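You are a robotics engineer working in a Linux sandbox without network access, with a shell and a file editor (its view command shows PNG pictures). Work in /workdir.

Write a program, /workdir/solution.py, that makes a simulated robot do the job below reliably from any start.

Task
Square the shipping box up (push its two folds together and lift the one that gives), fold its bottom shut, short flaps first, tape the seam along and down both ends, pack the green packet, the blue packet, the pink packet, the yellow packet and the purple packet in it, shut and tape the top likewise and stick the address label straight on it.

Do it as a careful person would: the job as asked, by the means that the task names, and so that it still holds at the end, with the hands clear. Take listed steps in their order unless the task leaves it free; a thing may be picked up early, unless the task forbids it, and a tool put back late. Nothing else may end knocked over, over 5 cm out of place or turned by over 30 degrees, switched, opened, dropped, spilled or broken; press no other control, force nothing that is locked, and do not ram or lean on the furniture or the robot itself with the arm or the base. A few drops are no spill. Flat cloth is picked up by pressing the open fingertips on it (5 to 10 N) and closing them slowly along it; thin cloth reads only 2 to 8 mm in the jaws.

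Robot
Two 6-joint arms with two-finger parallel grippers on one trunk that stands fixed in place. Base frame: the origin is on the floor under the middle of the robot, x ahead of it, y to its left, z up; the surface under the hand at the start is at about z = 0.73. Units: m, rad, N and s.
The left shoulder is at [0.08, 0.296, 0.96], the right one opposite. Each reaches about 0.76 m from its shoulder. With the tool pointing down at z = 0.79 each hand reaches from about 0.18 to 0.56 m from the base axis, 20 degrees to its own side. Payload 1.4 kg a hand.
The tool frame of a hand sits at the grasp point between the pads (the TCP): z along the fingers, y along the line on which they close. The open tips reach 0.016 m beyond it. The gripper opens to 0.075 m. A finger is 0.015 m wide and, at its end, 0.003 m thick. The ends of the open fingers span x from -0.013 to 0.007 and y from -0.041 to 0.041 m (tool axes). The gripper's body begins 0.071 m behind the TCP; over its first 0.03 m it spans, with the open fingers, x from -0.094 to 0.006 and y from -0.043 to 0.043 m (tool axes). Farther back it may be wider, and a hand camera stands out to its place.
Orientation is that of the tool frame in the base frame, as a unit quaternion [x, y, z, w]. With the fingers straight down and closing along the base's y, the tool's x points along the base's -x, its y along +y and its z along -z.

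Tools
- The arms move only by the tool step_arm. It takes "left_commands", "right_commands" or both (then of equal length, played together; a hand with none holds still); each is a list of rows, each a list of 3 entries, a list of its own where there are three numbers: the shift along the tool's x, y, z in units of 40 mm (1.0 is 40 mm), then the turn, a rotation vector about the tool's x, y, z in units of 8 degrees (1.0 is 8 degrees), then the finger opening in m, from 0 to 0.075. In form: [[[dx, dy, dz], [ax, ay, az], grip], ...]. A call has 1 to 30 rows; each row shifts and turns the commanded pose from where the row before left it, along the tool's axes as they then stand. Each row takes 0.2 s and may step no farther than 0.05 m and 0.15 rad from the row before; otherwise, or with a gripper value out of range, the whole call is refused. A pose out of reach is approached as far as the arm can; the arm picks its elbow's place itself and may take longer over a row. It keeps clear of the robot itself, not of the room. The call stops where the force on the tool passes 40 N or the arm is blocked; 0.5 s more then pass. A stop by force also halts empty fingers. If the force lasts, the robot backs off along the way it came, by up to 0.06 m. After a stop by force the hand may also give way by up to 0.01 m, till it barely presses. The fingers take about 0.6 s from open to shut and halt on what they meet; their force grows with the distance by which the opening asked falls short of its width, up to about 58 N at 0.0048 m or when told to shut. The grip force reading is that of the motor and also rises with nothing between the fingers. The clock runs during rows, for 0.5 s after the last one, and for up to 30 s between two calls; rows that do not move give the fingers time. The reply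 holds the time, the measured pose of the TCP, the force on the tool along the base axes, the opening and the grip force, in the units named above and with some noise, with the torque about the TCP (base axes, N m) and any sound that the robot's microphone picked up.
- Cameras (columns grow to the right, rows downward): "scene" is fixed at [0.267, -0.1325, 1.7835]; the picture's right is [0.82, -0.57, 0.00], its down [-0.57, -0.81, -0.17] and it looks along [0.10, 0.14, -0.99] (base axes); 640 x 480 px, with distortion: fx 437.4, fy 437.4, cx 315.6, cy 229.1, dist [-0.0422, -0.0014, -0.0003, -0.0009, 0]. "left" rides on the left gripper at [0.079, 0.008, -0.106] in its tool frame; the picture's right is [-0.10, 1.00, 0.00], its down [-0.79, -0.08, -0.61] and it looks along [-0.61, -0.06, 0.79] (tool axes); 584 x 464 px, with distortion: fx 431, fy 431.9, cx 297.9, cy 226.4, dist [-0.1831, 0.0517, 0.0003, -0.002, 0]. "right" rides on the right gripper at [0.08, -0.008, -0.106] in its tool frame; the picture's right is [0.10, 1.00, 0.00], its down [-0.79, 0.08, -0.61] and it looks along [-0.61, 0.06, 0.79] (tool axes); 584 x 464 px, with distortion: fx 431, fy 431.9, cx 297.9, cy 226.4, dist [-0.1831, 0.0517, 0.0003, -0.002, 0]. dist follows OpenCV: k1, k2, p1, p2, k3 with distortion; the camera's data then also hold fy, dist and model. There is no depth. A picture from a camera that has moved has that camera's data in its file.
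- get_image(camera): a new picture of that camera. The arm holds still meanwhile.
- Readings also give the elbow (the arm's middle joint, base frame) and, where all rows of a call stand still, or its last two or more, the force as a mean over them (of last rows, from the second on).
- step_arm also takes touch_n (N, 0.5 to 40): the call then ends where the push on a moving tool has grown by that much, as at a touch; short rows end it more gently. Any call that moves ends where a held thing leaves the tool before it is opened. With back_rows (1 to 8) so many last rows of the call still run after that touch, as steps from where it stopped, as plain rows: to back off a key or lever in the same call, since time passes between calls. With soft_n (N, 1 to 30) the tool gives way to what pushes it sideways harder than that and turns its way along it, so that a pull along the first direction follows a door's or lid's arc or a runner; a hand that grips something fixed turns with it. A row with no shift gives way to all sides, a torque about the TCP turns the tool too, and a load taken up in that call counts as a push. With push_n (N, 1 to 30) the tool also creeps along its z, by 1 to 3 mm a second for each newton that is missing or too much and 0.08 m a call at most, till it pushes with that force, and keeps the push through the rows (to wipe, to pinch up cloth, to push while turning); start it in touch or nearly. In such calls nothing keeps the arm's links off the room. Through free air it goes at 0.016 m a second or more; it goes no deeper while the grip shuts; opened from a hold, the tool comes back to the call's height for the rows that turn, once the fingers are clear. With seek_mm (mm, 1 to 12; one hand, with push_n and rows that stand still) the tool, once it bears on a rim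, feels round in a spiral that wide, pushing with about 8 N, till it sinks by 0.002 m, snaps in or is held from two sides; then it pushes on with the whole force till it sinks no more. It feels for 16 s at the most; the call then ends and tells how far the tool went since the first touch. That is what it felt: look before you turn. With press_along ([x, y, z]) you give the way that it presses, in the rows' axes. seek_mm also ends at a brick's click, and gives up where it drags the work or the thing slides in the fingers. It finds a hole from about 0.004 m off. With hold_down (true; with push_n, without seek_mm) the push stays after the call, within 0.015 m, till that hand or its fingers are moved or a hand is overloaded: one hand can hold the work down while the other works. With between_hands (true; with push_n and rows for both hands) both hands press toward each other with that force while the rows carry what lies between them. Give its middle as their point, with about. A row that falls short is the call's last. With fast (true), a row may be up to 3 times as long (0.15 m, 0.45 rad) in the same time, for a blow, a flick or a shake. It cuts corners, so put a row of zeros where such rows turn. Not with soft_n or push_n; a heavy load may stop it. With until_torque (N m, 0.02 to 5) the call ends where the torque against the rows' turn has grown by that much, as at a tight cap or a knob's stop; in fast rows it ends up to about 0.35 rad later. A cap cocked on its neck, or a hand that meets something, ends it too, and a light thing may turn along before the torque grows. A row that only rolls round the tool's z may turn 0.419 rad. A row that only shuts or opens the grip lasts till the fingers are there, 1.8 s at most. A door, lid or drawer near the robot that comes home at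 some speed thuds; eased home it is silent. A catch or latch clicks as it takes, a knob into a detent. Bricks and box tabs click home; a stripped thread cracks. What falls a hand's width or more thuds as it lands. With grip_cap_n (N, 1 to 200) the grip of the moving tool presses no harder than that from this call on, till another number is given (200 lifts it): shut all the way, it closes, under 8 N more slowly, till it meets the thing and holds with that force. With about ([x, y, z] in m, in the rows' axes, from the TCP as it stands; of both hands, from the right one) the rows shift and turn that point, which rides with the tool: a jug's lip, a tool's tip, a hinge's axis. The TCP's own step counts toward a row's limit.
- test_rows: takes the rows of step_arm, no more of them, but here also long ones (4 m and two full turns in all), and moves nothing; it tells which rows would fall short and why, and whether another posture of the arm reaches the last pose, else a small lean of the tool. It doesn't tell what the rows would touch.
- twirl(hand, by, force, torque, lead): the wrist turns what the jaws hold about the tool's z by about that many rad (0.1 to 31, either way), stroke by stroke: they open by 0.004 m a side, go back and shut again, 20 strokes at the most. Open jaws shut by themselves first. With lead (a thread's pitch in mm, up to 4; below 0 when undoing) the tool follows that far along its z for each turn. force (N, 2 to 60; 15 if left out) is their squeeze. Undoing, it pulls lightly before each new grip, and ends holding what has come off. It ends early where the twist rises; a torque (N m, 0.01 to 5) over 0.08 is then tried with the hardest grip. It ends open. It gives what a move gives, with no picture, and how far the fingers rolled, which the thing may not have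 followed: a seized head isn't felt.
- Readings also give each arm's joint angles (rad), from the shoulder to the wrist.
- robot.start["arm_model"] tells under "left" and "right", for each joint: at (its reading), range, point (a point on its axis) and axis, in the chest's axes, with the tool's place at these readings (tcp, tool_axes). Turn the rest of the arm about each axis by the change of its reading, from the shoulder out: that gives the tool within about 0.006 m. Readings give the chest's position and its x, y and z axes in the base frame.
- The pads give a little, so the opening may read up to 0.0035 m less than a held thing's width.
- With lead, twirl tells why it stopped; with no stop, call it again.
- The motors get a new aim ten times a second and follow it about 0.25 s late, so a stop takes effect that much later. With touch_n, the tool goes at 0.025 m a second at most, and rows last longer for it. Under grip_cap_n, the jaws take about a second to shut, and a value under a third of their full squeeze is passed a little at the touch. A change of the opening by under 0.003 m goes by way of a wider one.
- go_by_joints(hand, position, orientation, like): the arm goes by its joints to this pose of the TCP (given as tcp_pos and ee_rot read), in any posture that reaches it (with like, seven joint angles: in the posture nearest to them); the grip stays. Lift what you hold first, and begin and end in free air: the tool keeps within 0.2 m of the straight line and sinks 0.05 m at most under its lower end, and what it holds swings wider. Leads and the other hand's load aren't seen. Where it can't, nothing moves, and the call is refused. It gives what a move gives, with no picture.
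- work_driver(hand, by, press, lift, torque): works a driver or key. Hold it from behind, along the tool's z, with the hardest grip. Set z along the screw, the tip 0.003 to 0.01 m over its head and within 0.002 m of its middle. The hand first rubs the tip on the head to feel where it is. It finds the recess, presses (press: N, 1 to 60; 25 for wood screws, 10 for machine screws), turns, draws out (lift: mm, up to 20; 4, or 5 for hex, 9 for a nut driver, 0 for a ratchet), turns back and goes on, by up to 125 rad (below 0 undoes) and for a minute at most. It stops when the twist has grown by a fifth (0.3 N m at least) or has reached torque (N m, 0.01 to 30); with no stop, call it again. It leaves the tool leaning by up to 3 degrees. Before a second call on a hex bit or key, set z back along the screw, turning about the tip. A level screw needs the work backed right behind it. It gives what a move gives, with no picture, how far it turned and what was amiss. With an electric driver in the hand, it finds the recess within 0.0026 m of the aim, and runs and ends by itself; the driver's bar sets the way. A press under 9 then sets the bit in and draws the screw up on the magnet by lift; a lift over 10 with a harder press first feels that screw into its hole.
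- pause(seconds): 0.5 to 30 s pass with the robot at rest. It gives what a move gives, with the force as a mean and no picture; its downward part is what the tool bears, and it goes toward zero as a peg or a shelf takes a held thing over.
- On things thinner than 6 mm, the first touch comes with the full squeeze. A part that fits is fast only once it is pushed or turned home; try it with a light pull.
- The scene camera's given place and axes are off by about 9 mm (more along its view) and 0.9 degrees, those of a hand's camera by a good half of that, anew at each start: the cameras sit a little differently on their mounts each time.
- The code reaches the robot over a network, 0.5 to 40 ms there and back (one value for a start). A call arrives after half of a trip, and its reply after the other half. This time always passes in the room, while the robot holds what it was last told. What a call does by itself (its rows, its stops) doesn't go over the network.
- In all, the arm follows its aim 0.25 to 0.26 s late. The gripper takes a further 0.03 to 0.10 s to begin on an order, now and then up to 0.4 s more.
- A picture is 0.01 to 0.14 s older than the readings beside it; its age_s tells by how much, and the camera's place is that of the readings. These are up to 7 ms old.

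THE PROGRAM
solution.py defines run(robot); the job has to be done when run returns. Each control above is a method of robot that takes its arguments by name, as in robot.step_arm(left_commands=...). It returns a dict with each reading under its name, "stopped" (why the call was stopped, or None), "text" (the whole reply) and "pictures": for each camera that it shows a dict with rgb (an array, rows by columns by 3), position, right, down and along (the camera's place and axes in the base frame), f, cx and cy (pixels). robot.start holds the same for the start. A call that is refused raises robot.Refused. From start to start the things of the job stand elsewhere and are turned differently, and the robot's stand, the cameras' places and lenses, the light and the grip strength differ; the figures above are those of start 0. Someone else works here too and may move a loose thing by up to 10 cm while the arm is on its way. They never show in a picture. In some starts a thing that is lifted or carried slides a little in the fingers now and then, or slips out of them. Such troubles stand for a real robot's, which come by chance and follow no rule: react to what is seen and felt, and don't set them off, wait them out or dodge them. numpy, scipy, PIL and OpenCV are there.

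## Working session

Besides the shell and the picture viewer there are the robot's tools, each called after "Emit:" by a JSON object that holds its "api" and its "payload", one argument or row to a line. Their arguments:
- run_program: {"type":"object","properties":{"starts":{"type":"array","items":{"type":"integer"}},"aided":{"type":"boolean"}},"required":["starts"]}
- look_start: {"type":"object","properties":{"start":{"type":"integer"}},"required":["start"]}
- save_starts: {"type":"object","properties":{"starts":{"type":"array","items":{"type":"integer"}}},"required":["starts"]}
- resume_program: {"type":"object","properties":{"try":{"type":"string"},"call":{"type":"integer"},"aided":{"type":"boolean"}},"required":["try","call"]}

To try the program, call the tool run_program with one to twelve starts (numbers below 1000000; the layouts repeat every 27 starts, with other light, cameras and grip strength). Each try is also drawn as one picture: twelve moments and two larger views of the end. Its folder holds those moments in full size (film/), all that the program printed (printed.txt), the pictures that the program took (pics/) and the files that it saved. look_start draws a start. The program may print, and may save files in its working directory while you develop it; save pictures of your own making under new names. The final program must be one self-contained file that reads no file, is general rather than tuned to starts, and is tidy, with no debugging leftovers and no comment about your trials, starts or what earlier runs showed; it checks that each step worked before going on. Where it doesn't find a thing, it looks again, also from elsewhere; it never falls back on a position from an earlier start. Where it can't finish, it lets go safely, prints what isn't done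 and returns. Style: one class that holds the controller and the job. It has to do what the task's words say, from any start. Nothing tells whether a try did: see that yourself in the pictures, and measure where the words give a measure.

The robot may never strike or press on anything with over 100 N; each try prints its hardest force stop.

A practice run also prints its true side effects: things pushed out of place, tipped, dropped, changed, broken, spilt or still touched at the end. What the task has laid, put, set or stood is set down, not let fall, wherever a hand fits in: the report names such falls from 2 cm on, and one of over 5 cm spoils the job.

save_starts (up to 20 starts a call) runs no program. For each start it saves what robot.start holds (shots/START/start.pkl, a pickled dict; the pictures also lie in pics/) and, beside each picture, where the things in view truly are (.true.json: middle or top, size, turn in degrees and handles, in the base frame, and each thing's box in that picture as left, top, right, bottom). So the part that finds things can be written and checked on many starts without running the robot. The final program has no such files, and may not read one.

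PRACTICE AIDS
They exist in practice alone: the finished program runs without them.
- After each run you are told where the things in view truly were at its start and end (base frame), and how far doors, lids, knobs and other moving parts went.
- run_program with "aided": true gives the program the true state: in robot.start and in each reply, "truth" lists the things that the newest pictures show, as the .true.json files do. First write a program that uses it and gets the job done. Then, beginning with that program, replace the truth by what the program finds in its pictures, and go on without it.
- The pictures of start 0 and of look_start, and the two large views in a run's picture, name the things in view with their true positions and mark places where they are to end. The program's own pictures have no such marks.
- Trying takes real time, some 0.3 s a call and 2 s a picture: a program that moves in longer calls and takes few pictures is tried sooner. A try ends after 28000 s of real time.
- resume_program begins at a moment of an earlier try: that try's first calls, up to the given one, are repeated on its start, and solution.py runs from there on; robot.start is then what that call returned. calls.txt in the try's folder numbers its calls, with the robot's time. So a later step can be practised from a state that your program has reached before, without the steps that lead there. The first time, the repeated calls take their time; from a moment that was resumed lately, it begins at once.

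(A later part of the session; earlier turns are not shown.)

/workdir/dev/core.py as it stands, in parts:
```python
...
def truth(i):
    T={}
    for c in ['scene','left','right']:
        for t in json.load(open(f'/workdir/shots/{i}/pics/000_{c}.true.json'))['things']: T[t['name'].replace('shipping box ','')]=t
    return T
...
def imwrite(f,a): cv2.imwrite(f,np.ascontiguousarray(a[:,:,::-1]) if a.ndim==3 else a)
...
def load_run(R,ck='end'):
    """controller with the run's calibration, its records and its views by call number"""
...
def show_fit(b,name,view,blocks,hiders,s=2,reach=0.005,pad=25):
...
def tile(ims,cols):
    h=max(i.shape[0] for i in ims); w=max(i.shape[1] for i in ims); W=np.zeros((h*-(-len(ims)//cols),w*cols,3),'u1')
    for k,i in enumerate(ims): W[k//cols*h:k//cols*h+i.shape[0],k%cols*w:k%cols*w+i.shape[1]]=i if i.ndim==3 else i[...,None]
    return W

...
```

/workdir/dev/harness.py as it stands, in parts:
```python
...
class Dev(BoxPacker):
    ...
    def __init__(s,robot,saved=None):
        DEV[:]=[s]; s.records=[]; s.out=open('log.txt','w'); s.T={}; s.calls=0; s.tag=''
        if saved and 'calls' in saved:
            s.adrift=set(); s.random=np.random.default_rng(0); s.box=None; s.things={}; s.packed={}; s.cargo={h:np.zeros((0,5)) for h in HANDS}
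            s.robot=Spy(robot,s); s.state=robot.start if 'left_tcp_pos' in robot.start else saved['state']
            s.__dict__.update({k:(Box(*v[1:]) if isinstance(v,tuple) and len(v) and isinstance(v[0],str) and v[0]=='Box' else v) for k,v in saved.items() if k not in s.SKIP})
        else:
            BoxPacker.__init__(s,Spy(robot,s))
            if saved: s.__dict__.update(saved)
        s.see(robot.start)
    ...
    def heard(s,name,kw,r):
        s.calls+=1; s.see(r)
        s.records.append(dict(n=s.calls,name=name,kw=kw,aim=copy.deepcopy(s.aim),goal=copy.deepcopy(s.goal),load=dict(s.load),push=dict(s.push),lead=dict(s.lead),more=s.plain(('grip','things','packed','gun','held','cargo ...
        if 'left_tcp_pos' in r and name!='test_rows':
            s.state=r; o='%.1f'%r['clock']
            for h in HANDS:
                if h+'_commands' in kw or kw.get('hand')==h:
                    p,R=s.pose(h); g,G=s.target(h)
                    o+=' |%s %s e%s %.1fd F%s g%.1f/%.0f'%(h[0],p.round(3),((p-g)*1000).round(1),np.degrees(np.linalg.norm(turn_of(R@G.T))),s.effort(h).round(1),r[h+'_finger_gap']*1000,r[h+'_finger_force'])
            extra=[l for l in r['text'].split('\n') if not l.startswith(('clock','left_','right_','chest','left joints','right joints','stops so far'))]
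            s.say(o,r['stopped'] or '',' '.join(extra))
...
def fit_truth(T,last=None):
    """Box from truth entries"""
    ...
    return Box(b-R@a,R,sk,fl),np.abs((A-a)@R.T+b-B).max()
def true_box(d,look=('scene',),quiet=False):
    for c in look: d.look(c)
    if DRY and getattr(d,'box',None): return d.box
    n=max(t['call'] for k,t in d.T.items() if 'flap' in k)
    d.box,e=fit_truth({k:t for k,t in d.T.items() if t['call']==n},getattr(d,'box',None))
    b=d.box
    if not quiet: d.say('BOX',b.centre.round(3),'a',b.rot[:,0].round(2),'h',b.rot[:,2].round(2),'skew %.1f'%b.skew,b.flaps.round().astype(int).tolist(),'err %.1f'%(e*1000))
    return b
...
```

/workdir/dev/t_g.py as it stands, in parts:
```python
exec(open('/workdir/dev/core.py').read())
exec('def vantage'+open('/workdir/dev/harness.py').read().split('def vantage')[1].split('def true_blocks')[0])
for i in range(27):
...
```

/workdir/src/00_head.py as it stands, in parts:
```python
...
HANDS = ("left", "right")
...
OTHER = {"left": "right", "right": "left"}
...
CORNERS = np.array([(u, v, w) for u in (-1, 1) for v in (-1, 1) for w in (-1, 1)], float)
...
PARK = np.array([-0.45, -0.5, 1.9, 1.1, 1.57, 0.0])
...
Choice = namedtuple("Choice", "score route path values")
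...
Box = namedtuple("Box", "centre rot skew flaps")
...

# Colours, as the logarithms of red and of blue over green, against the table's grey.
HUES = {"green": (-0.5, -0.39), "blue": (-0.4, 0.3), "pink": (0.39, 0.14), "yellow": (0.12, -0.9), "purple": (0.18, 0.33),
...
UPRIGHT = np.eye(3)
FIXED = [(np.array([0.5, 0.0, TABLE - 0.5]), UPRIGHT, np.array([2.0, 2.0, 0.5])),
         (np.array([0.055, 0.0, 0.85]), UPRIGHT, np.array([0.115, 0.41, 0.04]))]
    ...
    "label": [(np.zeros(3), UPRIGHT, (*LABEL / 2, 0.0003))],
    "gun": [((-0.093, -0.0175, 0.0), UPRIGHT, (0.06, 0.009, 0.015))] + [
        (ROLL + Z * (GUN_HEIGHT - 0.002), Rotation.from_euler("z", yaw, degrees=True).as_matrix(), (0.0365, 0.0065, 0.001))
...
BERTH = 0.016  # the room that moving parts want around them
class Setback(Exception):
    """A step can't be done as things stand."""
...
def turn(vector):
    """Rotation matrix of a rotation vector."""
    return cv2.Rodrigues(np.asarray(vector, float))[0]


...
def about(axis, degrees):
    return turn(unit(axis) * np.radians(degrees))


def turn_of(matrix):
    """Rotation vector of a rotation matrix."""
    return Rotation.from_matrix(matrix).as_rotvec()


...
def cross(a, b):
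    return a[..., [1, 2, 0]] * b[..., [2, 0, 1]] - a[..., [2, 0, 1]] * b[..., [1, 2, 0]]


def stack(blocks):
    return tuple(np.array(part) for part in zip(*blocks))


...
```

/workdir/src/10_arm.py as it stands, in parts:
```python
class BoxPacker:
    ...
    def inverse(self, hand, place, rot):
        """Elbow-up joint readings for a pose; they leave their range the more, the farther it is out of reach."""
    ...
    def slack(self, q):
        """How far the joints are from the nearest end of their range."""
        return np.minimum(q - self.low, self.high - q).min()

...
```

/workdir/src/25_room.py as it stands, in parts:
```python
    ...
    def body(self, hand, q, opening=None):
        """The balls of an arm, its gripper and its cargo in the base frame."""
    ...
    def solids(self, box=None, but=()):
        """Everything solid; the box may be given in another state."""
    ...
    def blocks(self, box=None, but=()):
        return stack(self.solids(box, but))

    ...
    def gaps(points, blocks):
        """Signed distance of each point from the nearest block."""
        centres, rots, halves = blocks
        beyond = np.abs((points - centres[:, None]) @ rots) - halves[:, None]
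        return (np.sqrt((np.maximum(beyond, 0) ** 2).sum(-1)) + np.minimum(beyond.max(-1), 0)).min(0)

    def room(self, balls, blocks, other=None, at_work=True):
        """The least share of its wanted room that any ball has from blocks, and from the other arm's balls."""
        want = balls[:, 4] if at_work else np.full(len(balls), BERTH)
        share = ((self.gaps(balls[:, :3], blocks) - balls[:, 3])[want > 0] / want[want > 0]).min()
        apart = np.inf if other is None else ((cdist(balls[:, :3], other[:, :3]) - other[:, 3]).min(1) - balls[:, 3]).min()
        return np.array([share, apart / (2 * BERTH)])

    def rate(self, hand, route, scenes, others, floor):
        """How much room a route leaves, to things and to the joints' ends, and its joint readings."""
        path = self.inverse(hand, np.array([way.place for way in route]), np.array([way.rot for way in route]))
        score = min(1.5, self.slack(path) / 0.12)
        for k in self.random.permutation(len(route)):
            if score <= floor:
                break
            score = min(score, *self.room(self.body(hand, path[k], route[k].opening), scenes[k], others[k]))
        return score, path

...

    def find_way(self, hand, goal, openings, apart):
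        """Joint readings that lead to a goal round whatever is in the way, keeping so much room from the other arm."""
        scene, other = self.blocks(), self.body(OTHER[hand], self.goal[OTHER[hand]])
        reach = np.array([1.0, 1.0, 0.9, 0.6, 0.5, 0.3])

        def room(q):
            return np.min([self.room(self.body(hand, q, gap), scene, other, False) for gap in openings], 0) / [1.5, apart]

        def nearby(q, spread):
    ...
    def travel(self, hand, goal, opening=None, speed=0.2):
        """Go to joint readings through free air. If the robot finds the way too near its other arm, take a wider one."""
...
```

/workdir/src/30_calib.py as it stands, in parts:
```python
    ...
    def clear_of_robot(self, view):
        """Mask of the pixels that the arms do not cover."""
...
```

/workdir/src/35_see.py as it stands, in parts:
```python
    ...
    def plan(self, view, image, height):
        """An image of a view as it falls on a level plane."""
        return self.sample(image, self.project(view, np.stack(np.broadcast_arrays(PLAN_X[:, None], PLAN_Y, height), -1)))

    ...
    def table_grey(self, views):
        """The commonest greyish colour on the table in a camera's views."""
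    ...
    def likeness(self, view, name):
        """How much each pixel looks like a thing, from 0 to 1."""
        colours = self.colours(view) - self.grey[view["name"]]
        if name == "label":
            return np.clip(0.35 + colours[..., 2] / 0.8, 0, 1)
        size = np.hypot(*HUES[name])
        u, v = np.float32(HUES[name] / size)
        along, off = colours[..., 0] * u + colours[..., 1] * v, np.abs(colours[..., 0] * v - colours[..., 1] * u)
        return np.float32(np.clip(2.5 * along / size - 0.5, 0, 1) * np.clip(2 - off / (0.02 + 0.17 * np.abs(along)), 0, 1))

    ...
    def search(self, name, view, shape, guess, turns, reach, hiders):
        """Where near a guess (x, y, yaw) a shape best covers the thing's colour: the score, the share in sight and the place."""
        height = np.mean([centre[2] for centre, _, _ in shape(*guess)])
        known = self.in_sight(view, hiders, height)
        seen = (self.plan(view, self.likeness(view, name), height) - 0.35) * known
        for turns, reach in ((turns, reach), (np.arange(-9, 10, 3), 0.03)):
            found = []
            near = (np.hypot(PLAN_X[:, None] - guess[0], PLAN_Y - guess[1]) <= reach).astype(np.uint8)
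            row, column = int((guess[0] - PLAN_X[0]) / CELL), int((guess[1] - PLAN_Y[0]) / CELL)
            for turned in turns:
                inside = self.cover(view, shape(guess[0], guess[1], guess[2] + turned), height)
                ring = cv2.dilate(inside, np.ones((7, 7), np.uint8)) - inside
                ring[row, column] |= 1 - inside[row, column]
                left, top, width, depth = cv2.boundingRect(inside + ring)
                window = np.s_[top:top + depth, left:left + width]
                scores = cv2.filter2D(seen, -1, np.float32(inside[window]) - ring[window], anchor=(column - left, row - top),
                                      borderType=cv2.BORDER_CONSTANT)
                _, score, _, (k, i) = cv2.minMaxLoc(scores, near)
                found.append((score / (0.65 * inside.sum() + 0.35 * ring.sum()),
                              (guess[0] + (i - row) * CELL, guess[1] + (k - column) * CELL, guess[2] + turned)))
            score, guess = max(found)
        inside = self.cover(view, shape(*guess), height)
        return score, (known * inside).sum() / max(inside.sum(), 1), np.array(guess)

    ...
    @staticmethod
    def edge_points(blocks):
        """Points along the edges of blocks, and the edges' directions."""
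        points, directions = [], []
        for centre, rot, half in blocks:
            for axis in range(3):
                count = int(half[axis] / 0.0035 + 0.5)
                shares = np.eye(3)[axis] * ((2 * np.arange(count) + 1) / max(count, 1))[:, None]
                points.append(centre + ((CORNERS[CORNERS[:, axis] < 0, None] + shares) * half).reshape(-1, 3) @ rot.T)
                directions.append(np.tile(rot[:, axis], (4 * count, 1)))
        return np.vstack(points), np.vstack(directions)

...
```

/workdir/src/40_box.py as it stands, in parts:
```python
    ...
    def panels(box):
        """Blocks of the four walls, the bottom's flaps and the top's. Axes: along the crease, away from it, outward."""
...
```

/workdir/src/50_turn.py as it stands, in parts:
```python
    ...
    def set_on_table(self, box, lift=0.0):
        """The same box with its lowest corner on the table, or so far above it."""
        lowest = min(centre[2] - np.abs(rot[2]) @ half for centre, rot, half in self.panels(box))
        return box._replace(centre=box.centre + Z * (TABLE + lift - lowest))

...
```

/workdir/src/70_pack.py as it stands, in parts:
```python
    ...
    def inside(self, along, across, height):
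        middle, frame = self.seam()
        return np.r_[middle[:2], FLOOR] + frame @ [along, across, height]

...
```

View /workdir/v/a.png

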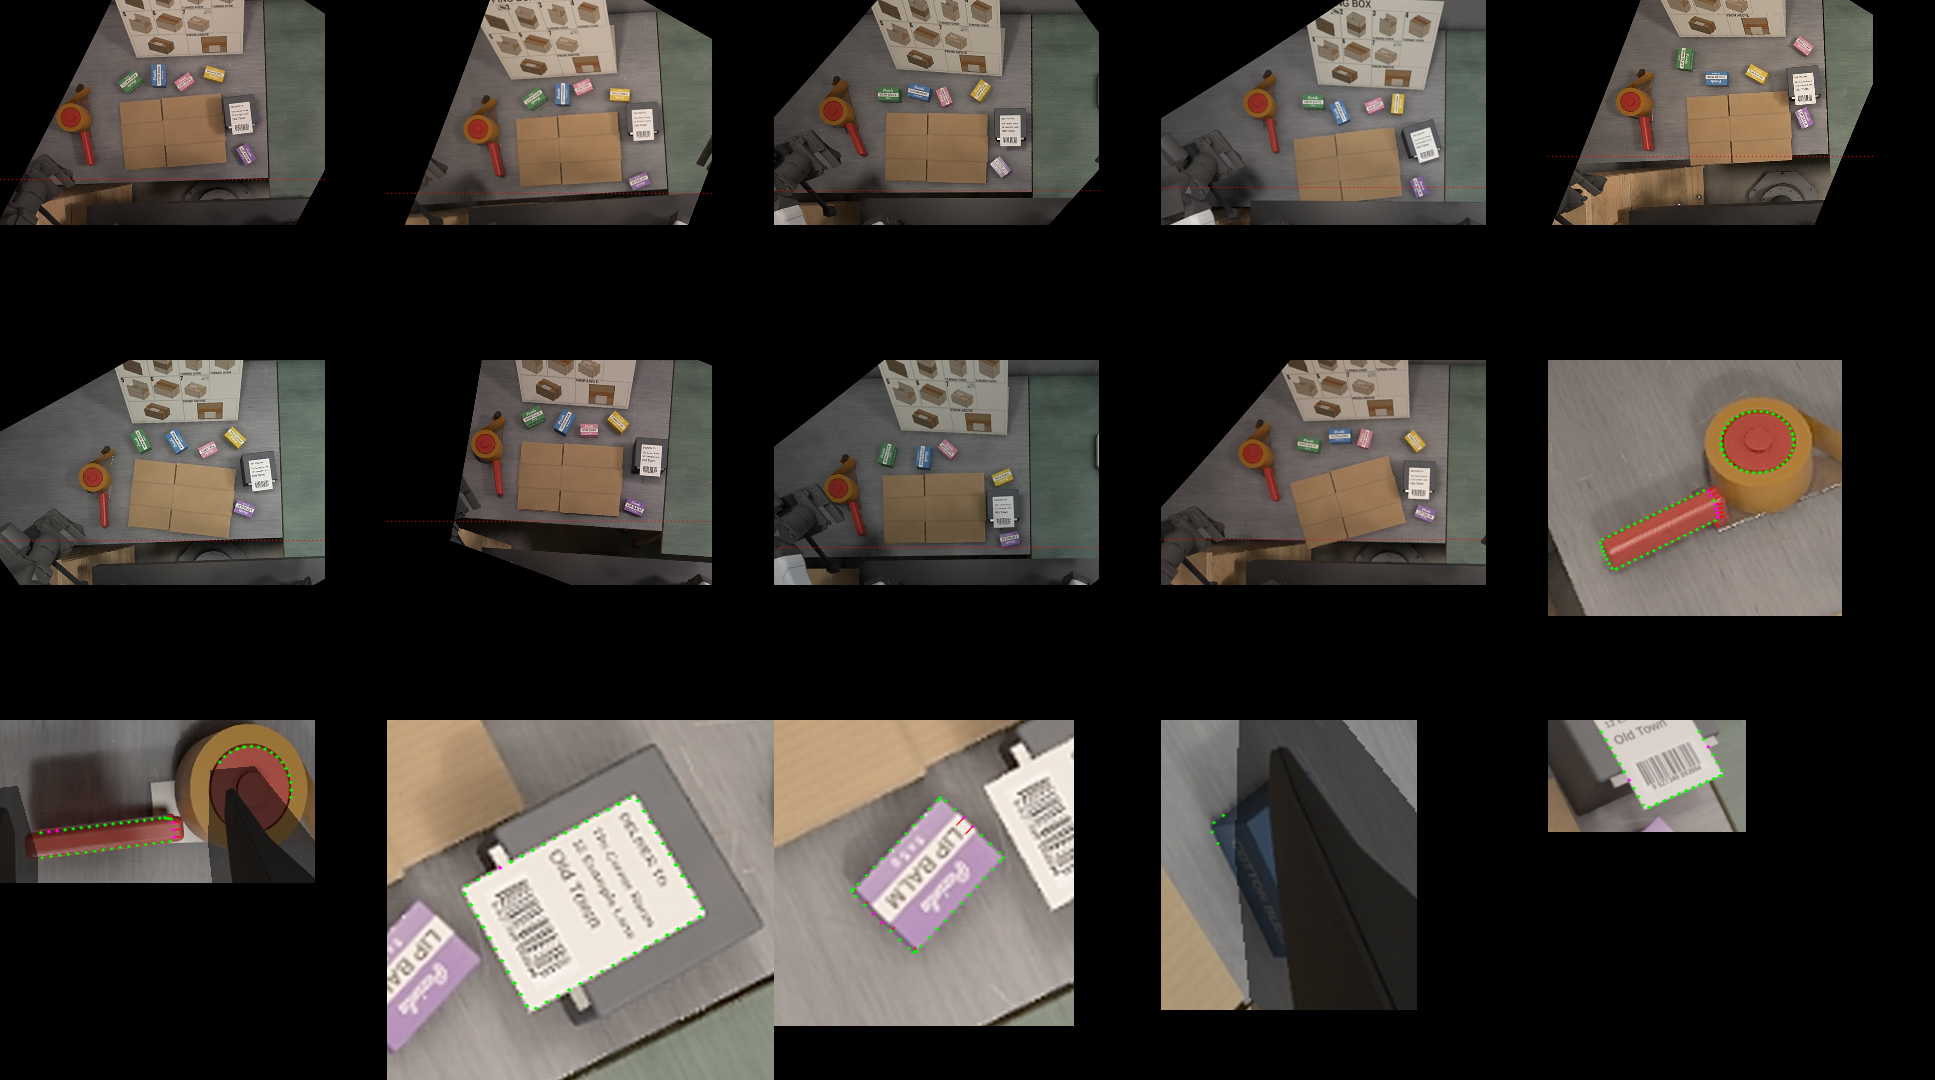

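```bash
cd /workdir; python3 - <<'E'
s=open('src/00_head.py').read()
a=s.index('# Colours, as'); b=s.index('CELL =')
s=s[:a]+'''# The palest colours that count fully, as the logarithms of red and of blue over green, against the table's grey.
HUES = {"green": (-0.24, -0.19), "blue": (-0.15, 0.13), "pink": (0.16, 0.057), "yellow": (0.05, -0.36), "purple": (0.06, 0.11),
        "box": (0.11, -0.19), "gun": (0.5, -0.075)}
'''+s[b:]
s=s.replace('"gun": [((-0.093, -0.0175, 0.0), UPRIGHT, (0.06, 0.009, 0.015))]','"gun": [((-0.09, -0.0175, 0.0), UPRIGHT, (0.063, 0.009, 0.015))]')
open('src/00_head.py','w').write(s)
s=open('src/35_see.py').read()
s=s.replace('np.clip(2.5 * along / size - 0.5, 0, 1)','np.clip(1.5 * along / size - 0.5, 0, 1)')
s=s.replace('''        seen = (self.plan(view, self.likeness(view, name), height) - 0.35) * known
''','''        seen = self.plan(view, self.likeness(view, name), height) * known
''')
a=s.index('                scores = cv2.filter2D'); b=s.index('                              (guess[0] + (i - row)')
s=s[:a]+'''                total = partial(cv2.filter2D, ddepth=-1, anchor=(column - left, row - top), borderType=cv2.BORDER_CONSTANT)
                scores = total(seen - 0.35 * known, kernel=np.float32(inside[window])) - total(seen, kernel=np.float32(ring[window]))
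                _, score, _, (k, i) = cv2.minMaxLoc(scores, near)
                found.append((score / (0.65 * inside.sum() + 1),
'''+s[b:]
open('src/35_see.py','w').write(s)
E
python3 dev/t_b.py | cut -c1-150 | sed -n '4,12p;16,18p'; for r in 034 036 040 043 048 050; do grep -h "BOX" runs/${r}_start9/log.txt | awk '{$2="";print}' | cut -c1-140 | awk 'NR%3==1' ; done
```

```text
28 yaw -3.6 edge 0.176 leaflet [0.64 0.16 0.73] lean 30 box [-0.2  0.1] 0.1 10.1s
   lab 0.74 1.00 0.95 [ 0 -1] 0.1 | 0.97 [ 0 -1] 0.1   gun 0.73 1.00 0.79 [0 2] 0.9 | 0.95 [2 0] -0.4   gre 0.54 1.00 0.90 [0 0] 0.3 | 0.83 [0 0] 0.0
   blu 0.57 1.00 0.94 [0 0] -0.5 | 0.89 [0 0] -0.1   pin 0.57 1.00 0.89 [0 0] 0.3 | 0.84 [0 0] 0.7   yel 0.54 1.00 0.91 [0 0] 0.2 | 0.91 [0 0] 0.5   p
32 yaw -0.1 edge 0.188 leaflet [0.66 0.17 0.73] lean 29 box [-0.1 -0.5] 0.4 9.3s
   lab 0.76 1.00 0.98 [0 0] 0.7 | 0.96 [0 0] 0.6   gun 0.73 1.00 0.81 [ 1 -1] -0.3 | 0.95 [ 1 -2] -0.6   gre 0.53 1.00 0.91 [0 0] -0.3 | 0.94 [0 0] -0
   blu 0.55 1.00 0.86 [0 1] 0.3 | 0.96 [0 0] 0.3   pin 0.59 1.00 0.94 [0 0] 0.3 | 0.94 [0 1] 1.5   yel 0.60 1.00 0.90 [0 0] 0.2 | 0.93 [1 1] -0.0   pu
34 yaw 0.6 edge 0.200 leaflet [0.6  0.   0.73] lean 30 box [-1.1  0.4] 0.1 9.1s
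   lab 0.68 1.00 0.98 [0 0] 0.2 | 0.98 [ 0 -1] 0.1   gun 0.71 1.00 0.79 [1 0] 0.5 | 0.96 [ 1 -1] -0.0   gre 0.48 1.00 0.88 [0 1] -0.3 | 0.95 [-1  0] -
   blu 0.48 1.00 0.92 [0 0] 0.7 | 0.96 [0 0] 0.6   pin 0.56 1.00 0.91 [0 0] 0.7 | 0.89 [0 0] 0.6   yel 0.53 1.00 0.90 [0 0] 0.1 | 0.96 [0 0] -0.1   pu
42 yaw -2.2 edge 0.227 leaflet [0.7  0.09 0.73] lean 30 box [-0.2 -1.5] 0.6 10.1s
   lab 0.68 1.00 0.95 [0 2] 0.2 | 0.98 [-1  1] 0.0   gun 0.74 1.00 0.79 [ 1 -1] 1.3 | 0.92 [ 2 -3] -0.0   gre 0.52 1.00 0.88 [-1 -1] -0.2 | 0.96 [ 0 -
   blu 0.53 1.00 0.92 [-1  0] -0.1 | 0.96 [ 0 -1] -1.5   pin 0.54 1.00 0.93 [0 1] 0.4 | 0.74 [0 0] 0.0   yel 0.58 1.00 0.91 [0 0] -0.3 | 0.82 [0 0] -0
#2  [0.415 0.1 0.735] a [0. 1. 0.02] h [ 1. -0. -0.] skew 2.0 [[0, 0, 0, 0], [0, 0, 0, 0]] err 0.4
#27  [0.414 0.178 0.806] a [-0.09 0.97 0.24] h [1. 0.09 0. ] skew 44.9 [[0, 0, 0, 0], [0, 0, 0, 0]] err 0.6
#31  [0.408 0.155 0.819] a [-0.02 1. 0. ] h [1. 0.02 0. ] skew 91.8 [[0, 0, 0, 0], [0, 0, 0, 0]] err 0.6
#32  [0.379 0.175 0.819] a [0. 1. 0.] h [ 1. -0. 0.] skew 91.8 [[0, 1, 0, 0], [0, 0, 0, 0]] err 0.5
#37  [0.379 0.167 0.903] a [0.05 1. 0.01] h [ 0.87 -0.04 -0.49] skew 94.1 [[0, 1, 0, 0], [0, 0, 0, 0]] err 0.7
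#40  [0.375 0.149 0.872] a [ 0.1 0.99 -0.05] h [ 0. -0.05 -1. ] skew 96.0 [[0, 1, 0, 0], [0, 0, 0, 0]] err 0.6
#46  [0.385 0.149 0.866] a [0.1 0.99 0. ] h [ 0. 0. -1.] skew 92.2 [[84, 80, -2, -2], [0, 0, 0, 0]] err 0.7
#50  [0.381 0.149 0.866] a [0.1 0.99 0. ] h [-0. 0. -1.] skew 92.0 [[75, 68, -2, -2], [0, 0, 1, 0]] err 0.6
#59  [0.39 0.06 0.866] a [ 0.9 0.43 -0. ] h [ 0. -0. -1.] skew 90.5 [[89, 91, -1, -1], [0, 0, 0, 1]] err 0.5
#64  [0.392 0.064 0.866] a [ 0.91 0.41 -0. ] h [ 0. -0. -1.] skew 90.4 [[90, 91, 90, 90], [0, 0, 0, 1]] err 0.6
#67  [0.391 0.065 0.866] a [0.91 0.41 0. ] h [ 0. 0. -1.] skew 90.6 [[91, 91, 90, 90], [0, 0, 0, 0]] err 0.5
#78  [0.391 0.065 0.866] a [0.91 0.41 0. ] h [ 0. 0. -1.] skew 90.6 [[91, 91, 90, 90], [0, 0, 0, 0]] err 0.5
#85  [0.392 0.065 0.866] a [ 0.91 0.41 -0. ] h [ 0. -0. -1.] skew 90.6 [[90, 91, 90, 90], [0, 0, 0, 0]] err 0.5
#91  [0.662 0.147 0.909] a [ 0.82 0.1 -0.57] h [-0.56 -0.07 -0.82] skew 90.5 [[90, 91, 90, 90], [0, 2, 0, 0]] err 0.6
#102  [0.391 0.067 0.866] a [ 0.92 0.4 -0. ] h [-0. 0. -1.] skew 90.0 [[91, 91, 90, 90], [0, 0, 0, 0]] err 0.5
#113  [0.391 0.098 0.936] a [ 0.79 0.34 -0.51] h [-0.48 -0.17 -0.86] skew 90.0 [[90, 91, 90, 90], [0, 0, 0, 0]] err 0.7
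#116  [0.388 0.163 0.854] a [-0.01 -0. -1. ] h [-0.96 -0.28 0.01] skew 90.0 [[90, 90, 90, 90], [0, 0, 0, 0]] err 0.7
#122  [0.39 0.162 0.879] a [-0.02 0. -1. ] h [-0.96 -0.29 0.01] skew 90.0 [[91, 90, 90, 90], [0, 0, 1, 0]] err 0.6
#125  [0.381 0.107 0.806] a [-0.92 -0.39 -0.02] h [-0.01 -0.03 1. ] skew 90.0 [[91, 90, 90, 90], [0, 0, 1, 0]] err 0.6
#136  [0.37 0.141 0.782] a [-0.17 -0.98 -0. ] h [ 0. -0. 1.] skew 90.0 [[90, 90, 90, 90], [0, 0, 1, 0]] err 0.4
#141  [0.371 0.138 0.782] a [-0.18 -0.98 -0. ] h [-0. -0. 1.] skew 90.0 [[90, 90, 90, 90], [122, 124, 1, 0]] err 0.7
#144  [0.371 0.139 0.782] a [-0.18 -0.98 0. ] h [-0. 0. 1.] skew 90.0 [[90, 90, 90, 90], [126, 127, 1, 0]] err 0.7
#147  [0.371 0.139 0.782] a [-0.18 -0.98 -0. ] h [-0. 0. 1.] skew 90.0 [[90, 90, 90, 90], [128, 127, 1, 0]] err 0.7
#137  [0.369 0.14 0.782] a [-0.17 -0.98 -0. ] h [ 0. -0. 1.] skew 90.0 [[90, 90, 90, 90], [0, 0, 1, 0]] err 0.5
#212  [0.348 0.093 0.782] a [-0.16 -0.99 0. ] h [-0. 0. 1.] skew 90.0 [[90, 90, 90, 90], [49, 48, 1, -1]] err 0.7
#215  [0.348 0.093 0.782] a [-0.16 -0.99 -0. ] h [-0. -0. 1.] skew 90.0 [[90, 90, 90, 90], [90, 92, 1, -1]] err 0.7
#227  [0.393 0.06 0.782] a [-0.9 -0.44 -0. ] h [-0. -0. 1.] skew 90.0 [[90, 90, 90, 90], [90, 92, 14, 13]] err 0.6
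#230  [0.394 0.062 0.782] a [-0.9 -0.45 -0. ] h [-0. -0. 1.] skew 90.0 [[90, 90, 90, 90], [90, 92, 90, 85]] err 0.6
#225  [0.391 0.059 0.782] a [-0.9 -0.44 -0. ] h [-0. -0. 1.] skew 90.0 [[90, 90, 90, 90], [89, 92, 1, 1]] err 0.7
#236  [0.43 0.087 0.782] a [-0.88 -0.48 0. ] h [0. 0. 1.] skew 90.0 [[90, 90, 90, 90], [89, 92, 90, 90]] err 0.7
#278  [0.431 0.087 0.782] a [-0.88 -0.48 -0. ] h [ 0. -0. 1.] skew 90.0 [[90, 90, 90, 90], [91, 92, 90, 90]] err 0.7
```

```bash
cd /workdir; cat >> src/42_find.py <<'E'

    def locate_box(self, views, box, reach, skews, loose=()):
        """Find the box within reach of an expected state, with one of some skews; loose flaps may stand at any angle."""
        hiders, end = self.solids(but=["box"]), int(box.rot[2, 2] > 0.5)

        def state(x, y, yaw, skew, *flaps):
            return self.set_on_table(Box(np.array([x, y, 0.0]), about(Z, yaw) @ box.rot, skew,
                                         box.flaps + np.outer(np.arange(2) == end, flaps or np.zeros(4))))

        score, seen, guess = max((self.search("box", views[0], lambda *values: self.panels(state(*values, skew)), (*box.centre[:2], 0),
                                              range(-30, 31, 10) if reach > 0.05 else [0], reach, hiders) + (skew,) for skew in skews),
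                                 key=lambda found: found[0])[:3]
        values, share = self.fit("box", views, lambda *values: self.panels(state(*values)), [*guess, skews[0], 0, 0, 0, 0],
                                 [0.01, 0.01, 5, 8 if len(skews) > 1 else 0.5] + [15 if k in loose else 0.8 for k in range(4)], hiders)
        return score, seen, state(*values), share
E
cat >> dev/core.py <<'E'
exec('WALLS'+open('/workdir/dev/harness.py').read().split('\nWALLS')[1].split('def true_box')[0])
def old_views(R):
    """views of an old run with masks and the true box"""
    b,rec,V=load_run(R); b.fixed=list(FIXED); b.things={}; b.packed={}; b.box=None; out=[]; box=None; st=None
    b.cargo={h:np.zeros((0,5)) for h in HANDS}
    for r in rec:
        if 'left_tcp_pos' in r['reply'] and r['name']!='test_rows': st=r['reply']
        T={t['name'].replace('shipping box ',''):t for t in r['reply'].get('truth') or []}
        if r['n'] in V and st:
            v=V[r['n']]; b.state=st; b.grip={h:max(0,st[h+'_finger_gap']) for h in HANDS}; v['clear']=b.clear_of_robot(v)
            if 'more' in r and r['more'].get('box') and box is None: box=Box(*r['more']['box'][1:])
            if sum('flap' in k for k in T)>1:
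                try: box=fit_truth(T,box)[0]
                except Exception: continue
                v['box']=box; out.append(v)
    return b,out
E
cat > dev/t_c.py <<'E'
exec(open('/workdir/dev/core.py').read())
import time
ims=[]; rng=np.random.default_rng(0); grey=None
for R in ('036','040','043','048','050'):
    b,V=old_views(f'/workdir/runs/{R}_start9'); V=[v for v in V if v['name']=='scene']
    b.grey={'scene':b.table_grey(V[:1])}
    for v in V:
        T=v['box']; t=time.time()
        if np.abs(T.rot[2]).max()<0.99: continue
        k=np.abs(T.rot[2]).argmax(); R0=turn(cross(T.rot[:,k]*np.sign(T.rot[2,k]),Z))@T.rot
        g=Box(T.centre+rng.normal(0,0.01,3),about(Z,rng.normal(0,4))@R0,90,np.round(T.flaps/90)*90)
        free=T.flaps.max()<20
        sc,seen,B,share=b.locate_box([v],g,0.1,(90,70,110) if free else (90,),(0,1) if 0 else ())
        print(R,v['n'],'%.2f %.2f %.2f'%(sc,seen,share),((B.centre-T.centre)*1000).round(1),'yaw %.1f skew %.1f'%(np.degrees(turn_of(B.rot@R0.T)[2]),B.skew-T.skew),T.flaps[int(T.rot[2,2]>0.5)].round(),(B.flaps-T.flaps)[int(T.rot[2,2]>0.5)].round(),'%.1f'%(time.time()-t))
        ims.append(show_fit(b,'box',v,b.panels(B),FIXED,2)[:400,:400])
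imwrite('/workdir/v/a.png',tile(ims[::2],5))
E
python3 dev/t_c.py
```

```text
036 42 0.71 0.95 0.89 [ 0.7 -0.7  0.1] yaw -0.2 skew 0.3 [ 0.  1.  0. -0.] [ 0. -1. -0.  1.] 0.7
036 50 0.57 0.69 0.54 [-1.9 -8.   0.2] yaw 0.8 skew -1.8 [75. 68. -2. -2.] [15. 22.  1.  1.] 0.3
036 57 0.70 0.78 0.55 [-0.8  0.6  0.1] yaw -1.6 skew 2.3 [75. 68. -0. -1.] [15. 22.  0.  1.] 0.3
040 67 0.37 0.39 0.74 [ 1.1 -0.9  0.2] yaw 0.1 skew -0.5 [91. 91. 90. 90.] [-1. -1. -0. -0.] 0.4
040 72 0.46 0.49 0.69 [ 1.  -1.1  0.2] yaw -0.1 skew -0.5 [91. 91. 90. 90.] [-1. -1. -0. -0.] 0.4
040 75 0.47 0.50 0.71 [ 1.  -1.2  0.2] yaw -0.1 skew -0.5 [91. 91. 90. 90.] [-1. -1. -0. -0.] 0.4
040 84 0.34 0.36 0.84 [-1.8 -2.4  0.2] yaw -0.1 skew -0.6 [91. 91. 90. 90.] [-1. -1. -0. -0.] 0.4
040 90 0.57 0.63 0.84 [-2.1  0.1  0.2] yaw -0.2 skew -0.3 [90. 91. 90. 90.] [ 0. -1. -0. -0.] 0.5
043 118 0.86 0.99 0.79 [-0.2 -1.5  0.2] yaw -0.0 skew -0.1 [91. 90. 90. 90.] [-1. -0. -0. -0.] 0.4
043 128 0.92 0.99 0.88 [ 0.2 -1.3 -0.3] yaw 0.0 skew -0.1 [-0. -0.  1.  0.] [ 0.  0. -1.  0.] 0.4
043 136 0.32 0.35 0.93 [-1.2 -0.6  0. ] yaw -0.3 skew -0.0 [ 0. -0.  1.  0.] [ 0.  0. -1.  0.] 0.4
043 149 0.57 0.60 0.81 [ 0.3 -1.  -0.2] yaw 0.0 skew -0.0 [78. 77.  1.  0.] [12. 13. -0.  0.] 0.4
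048 145 0.93 1.00 0.86 [ 0.  -0.6 -0. ] yaw -0.0 skew -0.0 [ 0. -0.  1.  0.] [ 0.  0. -0.  0.] 0.4
048 158 0.05 0.06 0.83 [-2.2 -1.   0. ] yaw -0.8 skew -0.0 [ 0. -0.  1. -2.] [-0. -0. -1.  1.] 0.4
048 169 0.34 0.39 0.90 [1.3 0.1 0. ] yaw -0.3 skew -0.0 [ 0. -0.  1. -2.] [-0.  0. -1.  1.] 0.4
048 180 0.16 0.22 0.88 [1.4 0.5 0. ] yaw -0.3 skew -0.0 [ 0. -0.  1. -1.] [-0.  0. -1.  1.] 0.5
048 194 0.20 0.24 0.91 [ 0.9 -2.4 -0.1] yaw 0.4 skew -0.0 [ 0. -0.  1. -1.] [ 0. -0. -1.  1.] 0.5
048 206 0.41 0.46 0.95 [ 1.1 -0.8 -0. ] yaw -0.2 skew -0.1 [ 0. -0.  1. -1.] [ 0.  0. -1.  1.] 0.5
048 209 0.64 1.00 0.88 [ 1. -1. -0.] yaw -0.1 skew -0.0 [ 0. -0.  1. -1.] [ 0.  0. -1.  1.] 0.5
048 217 0.47 0.80 0.83 [ 1.1  0.8 -0. ] yaw 0.3 skew 0.1 [90. 92.  1. -1.] [ 0. -2. -1.  1.] 0.5
048 224 0.50 0.76 0.91 [ 1.6 -1.4 -0. ] yaw -0.2 skew 0.0 [90. 92.  1. -1.] [ 0. -2. -1.  1.] 0.5
048 232 0.47 0.48 0.84 [ 1.4 -0.8 -0.1] yaw -0.2 skew -0.0 [90. 92. 85. 76.] [ 0. -2.  5. 14.] 0.4
050 232 0.41 0.61 0.93 [-0.1  1.7 -0. ] yaw -0.4 skew 0.0 [89. 92.  1.  1.] [ 1. -2. -1. -1.] 0.4
050 240 0.44 0.46 0.91 [ 1.6 -0.9 -0.1] yaw 0.0 skew -0.0 [91. 92. 90. 90.] [-1. -2. -0. -0.] 0.5
050 278 0.78 1.00 0.92 [ 0.3 -0.6  0.2] yaw -0.3 skew 0.0 [91. 92. 90. 90.] [-1. -2. -0. -0.] 0.4
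050 290 0.77 1.00 0.91 [ 0.5 -0.7  0.1] yaw -0.3 skew 0.0 [91. 92. 90. 90.] [-1. -2. -0. -0.] 0.5
050 293 0.34 0.55 0.87 [-1.8 -0.2  0.1] yaw -0.0 skew -0.1 [91. 92. 90. 90.] [-1. -2. -0. -0.] 0.4
050 320 0.57 1.00 0.90 [ 0.5 -0.4  0.1] yaw 0.1 skew -0.0 [90. 91. 90. 90.] [-0. -1. -0. -0.] 0.4
```

View /workdir/v/a.png

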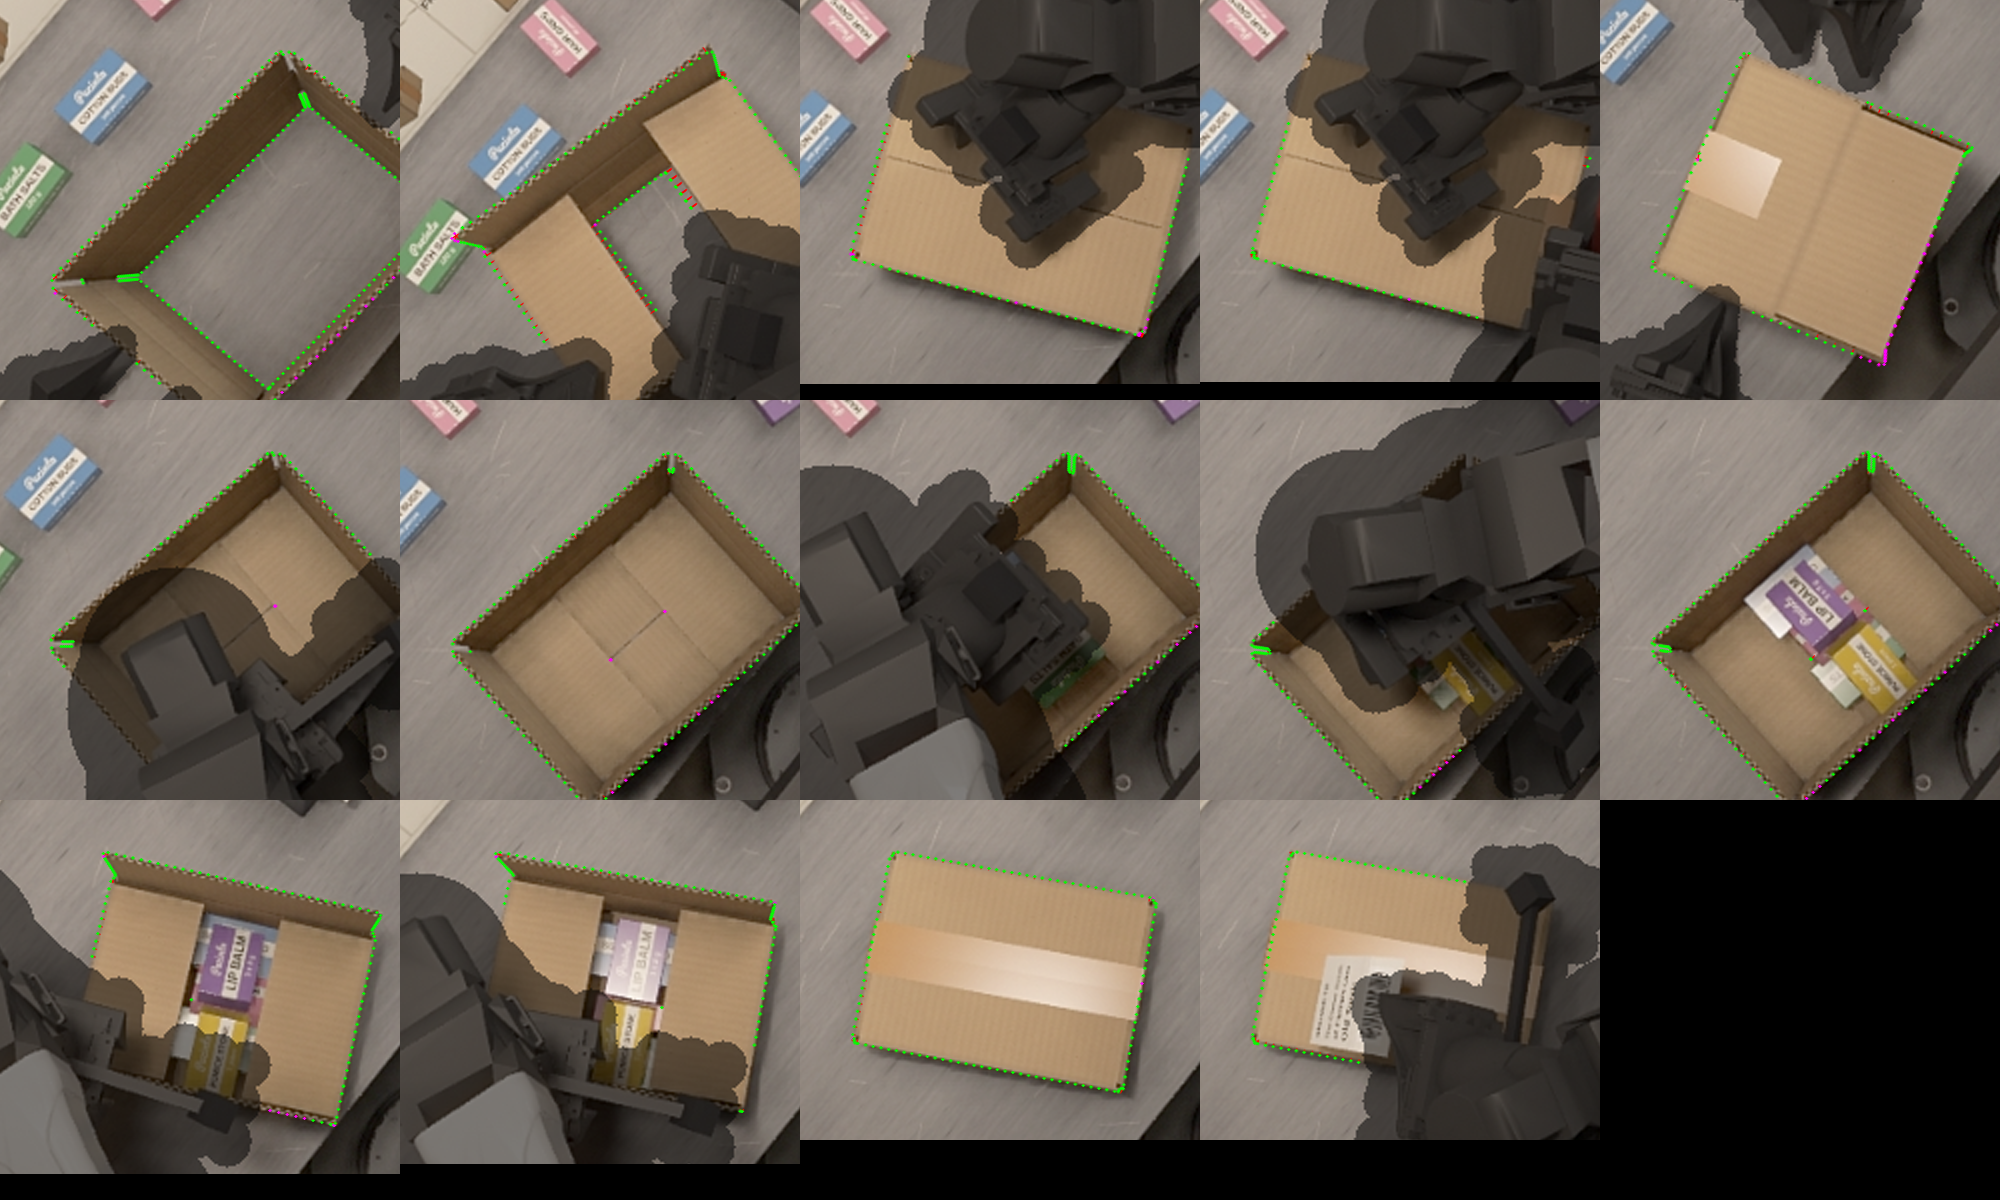

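```bash
cd /workdir; cp -r src /workdir/src_1300
python3 - <<'E'
s=open('src/25_room.py').read()
a=s.index('    def rate(self'); b=s.index('    def find_way')
s=s[:a]+'''    def rate(self, hand, route, scenes, others=None, floor=-np.inf):
        """How much room a route leaves, to things and to the joints' ends; the route and its joint readings."""
        path = self.inverse(hand, np.array([way.place for way in route]), np.array([way.rot for way in route]))
        score = min(1.5, self.slack(path) / 0.12)
        for k in self.random.permutation(len(route)):
            if score <= floor:
                break
            score = min(score, *self.room(self.body(hand, path[k], route[k].opening), scenes[k], others and others[k]))
        return score, route, path

    def box_room(self, states, but=()):
        """The share of its wanted room that the box has in the last of some states; on the way it may keep the room it has."""
        scene = stack(self.solids(but=["box", *but])[1:])
        shares = [min(self.gaps(self.edge_points(self.panels(box), 0.025)[0], scene).min(), box.centre[0] - self.edge - 0.05) / BERTH
                  for box in states]
        return min(shares[-1], min(shares) + max(0.5, 1.1 - shares[0]))

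    def best_of(self, judge, low, high, first=None, tries=300, enough=1.0, cost=0.0):
        """Search between low and high for the values that a judge rates highest. It may give up on values below a floor.

        Each value may have a cost per unit by which it differs from the first guess.
        """
        low, high = np.array(low, float), np.array(high, float)
        first = (low + high) / 2 if first is None else np.clip(first, low, high)
        best = []
        for i in range(tries):
            if i == 0:
                guess = first
            elif i < tries / 4:
                guess = self.random.uniform(low, high)
            else:
                parent = best[self.random.integers(len(best) if i < 0.75 * tries else 1)].values
                guess = np.clip(parent + (high - low) * self.random.normal(0, 0.15 - 0.13 * i / tries, len(low)), low, high)
            price = np.sum(cost * np.abs(guess - first))
            floor = best[4].score + price if i > 4 else -np.inf
            if floor < enough:
                score, route, path = judge(floor, *guess)
                best = sorted(best + [Choice(min(score, enough) - price, route, path, guess)], key=lambda choice: -choice.score)[:5]
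            if best[0].score >= enough:
                break
        return best[0]

    def choose(self, hand, make, low, high, scenes=None, others=None, **search):
        """The roomiest route that make() builds from values between low and high."""
        scenes = scenes or [self.blocks()] * 20
        return self.best_of(lambda floor, *values: self.rate(hand, make(*values), scenes, others, floor), low, high, **search)

'''+s[b:]
s+='''
    def approach(self, **choices):
        """Bring one hand or both to the starts of their routes; an idle arm that is in the way is parked."""
        hand, choice = next(iter(choices.items()))
        other, path = self.body(OTHER[hand], self.goal[OTHER[hand]]), choice.path[:1 if len(choices) > 1 else None]
        if not self.push[OTHER[hand]].any() and min(self.room(self.body(hand, q), stack(FIXED), other)[1] for q in path) < 2.5:
            self.travel(OTHER[hand], PARK)
        for hand, choice in choices.items():
            self.travel(hand, choice.path[0], choice.route[0].opening)

    @staticmethod
    def check(condition, trouble):
        if not condition:
            raise Setback(trouble)
'''
open('src/25_room.py','w').write(s)

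s=open('src/35_see.py').read()
s=s.replace('def edge_points(blocks):','def edge_points(blocks, spacing=0.007):').replace('int(half[axis] / 0.0035 + 0.5)','int(2 * half[axis] / spacing + 0.5)')
s=s.replace('''                shares = np.eye(3)[axis] * ((2 * np.arange(count) + 1) / max(count, 1))[:, None]
                points.append(centre + ((CORNERS[CORNERS[:, axis] < 0, None] + shares) * half).reshape(-1, 3) @ rot.T)
                directions.append(np.tile(rot[:, axis], (4 * count, 1)))
''','''                shares = np.eye(3)[axis] * ((2 * np.arange(count) + 1) / max(count, 1))[:, None]
                points.append(centre + ((CORNERS[CORNERS[:, axis] < 0, None] + shares) * half).reshape(-1, 3) @ rot.T)
                directions.append(np.tile(rot[:, axis], (4 * count, 1)))
''')
open('src/35_see.py','w').write(s)
E
grep -n "plan_turn\|show(d" runs/036_start9/log.txt | head; grep -h -A1 "^#[0-9]* \(l\|r\|left\|right\) [0-9]" runs/036_start9/log.txt runs/043_start9/log.txt | grep -v "|" | cut -c1-120; grep -h "short\|long \|steer\|park\|hold\|pat \|label " runs/0{34,40,48,50}_start9/log.txt | grep -v "size\|MARK" | cut -c1-220
```

```text
#32 l 1.01 [102.4 -42.  -42. ]
#32 r 1.27 [ 0.  0. 20.]
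--
#108 right 1.34 [-30.691  30.012  22.752]
#108 left 1.50 [-9.105  4.89  15.582]
--
#118 left 1.27 [-57.622 -22.925 -42.   ]
#118 right 1.20 [ 97.051 -31.177  27.036]
#2 park 1.5 [ 20.     0.02   0.   -30.  ]
#59 long 1.0299847861433835 [123.9807 -14.3974  55.394  -30.9777  41.4137  35.2187] 1.0284185452912977 [ 0.0588 52.     42.     61.3715 16.5207]
#93 hold -3.97 [-0.06  45.297 42.   ]
    c=show(d,'hold',d.choose('right',lambda s,*a:[d.astride(m+F@[s,-0.025,0.03],*a),d.astride(m+F@[s,-0.025,0.002],*a,-Z*8)],[-0.06,30,42],[0.0,52,80],others=[others]*2))
AssertionError: hold
#137 steer left 1.0 [-0.0109 18.9244]
#209 short (np.float64(1.0), array([177.5136,  -9.7659,  60.1637,  41.8954,  22.8223,  17.1656,   2.752 , -12.766 ])) (np.float64(1.0), array([164.2437,  19.5685,  53.0358,  39.9991,  18.4336, -11.0756,  12.7848,  -6.533
#217 steer left 1.0 [-0.0672 -1.6846]
#224 long 1.0 [138.3498 -32.0971  49.071   40.6288  35.4744 -39.5974  40.4028  -0.8047] 1.0 [ 0.09   52.     44.6319 71.0553 14.8515]
#225 steer left 1.0 [0. 0.]
#232 long 0.7709673984663195 [123.7252 -30.3315  56.5638  59.9949  10.4034  44.1643  19.7957  23.0605] 0.8207113605064862 [ 0.0792 53.215  44.4424 60.5774 12.1944]
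#245 hold 0.8983813738935468 [-0.0378 85.2956 31.2816]
#278 label -90 0.9992527339110981 [39.9253]
#301 pat 1.0 [-18.8169 -13.3868   1.8768]
```

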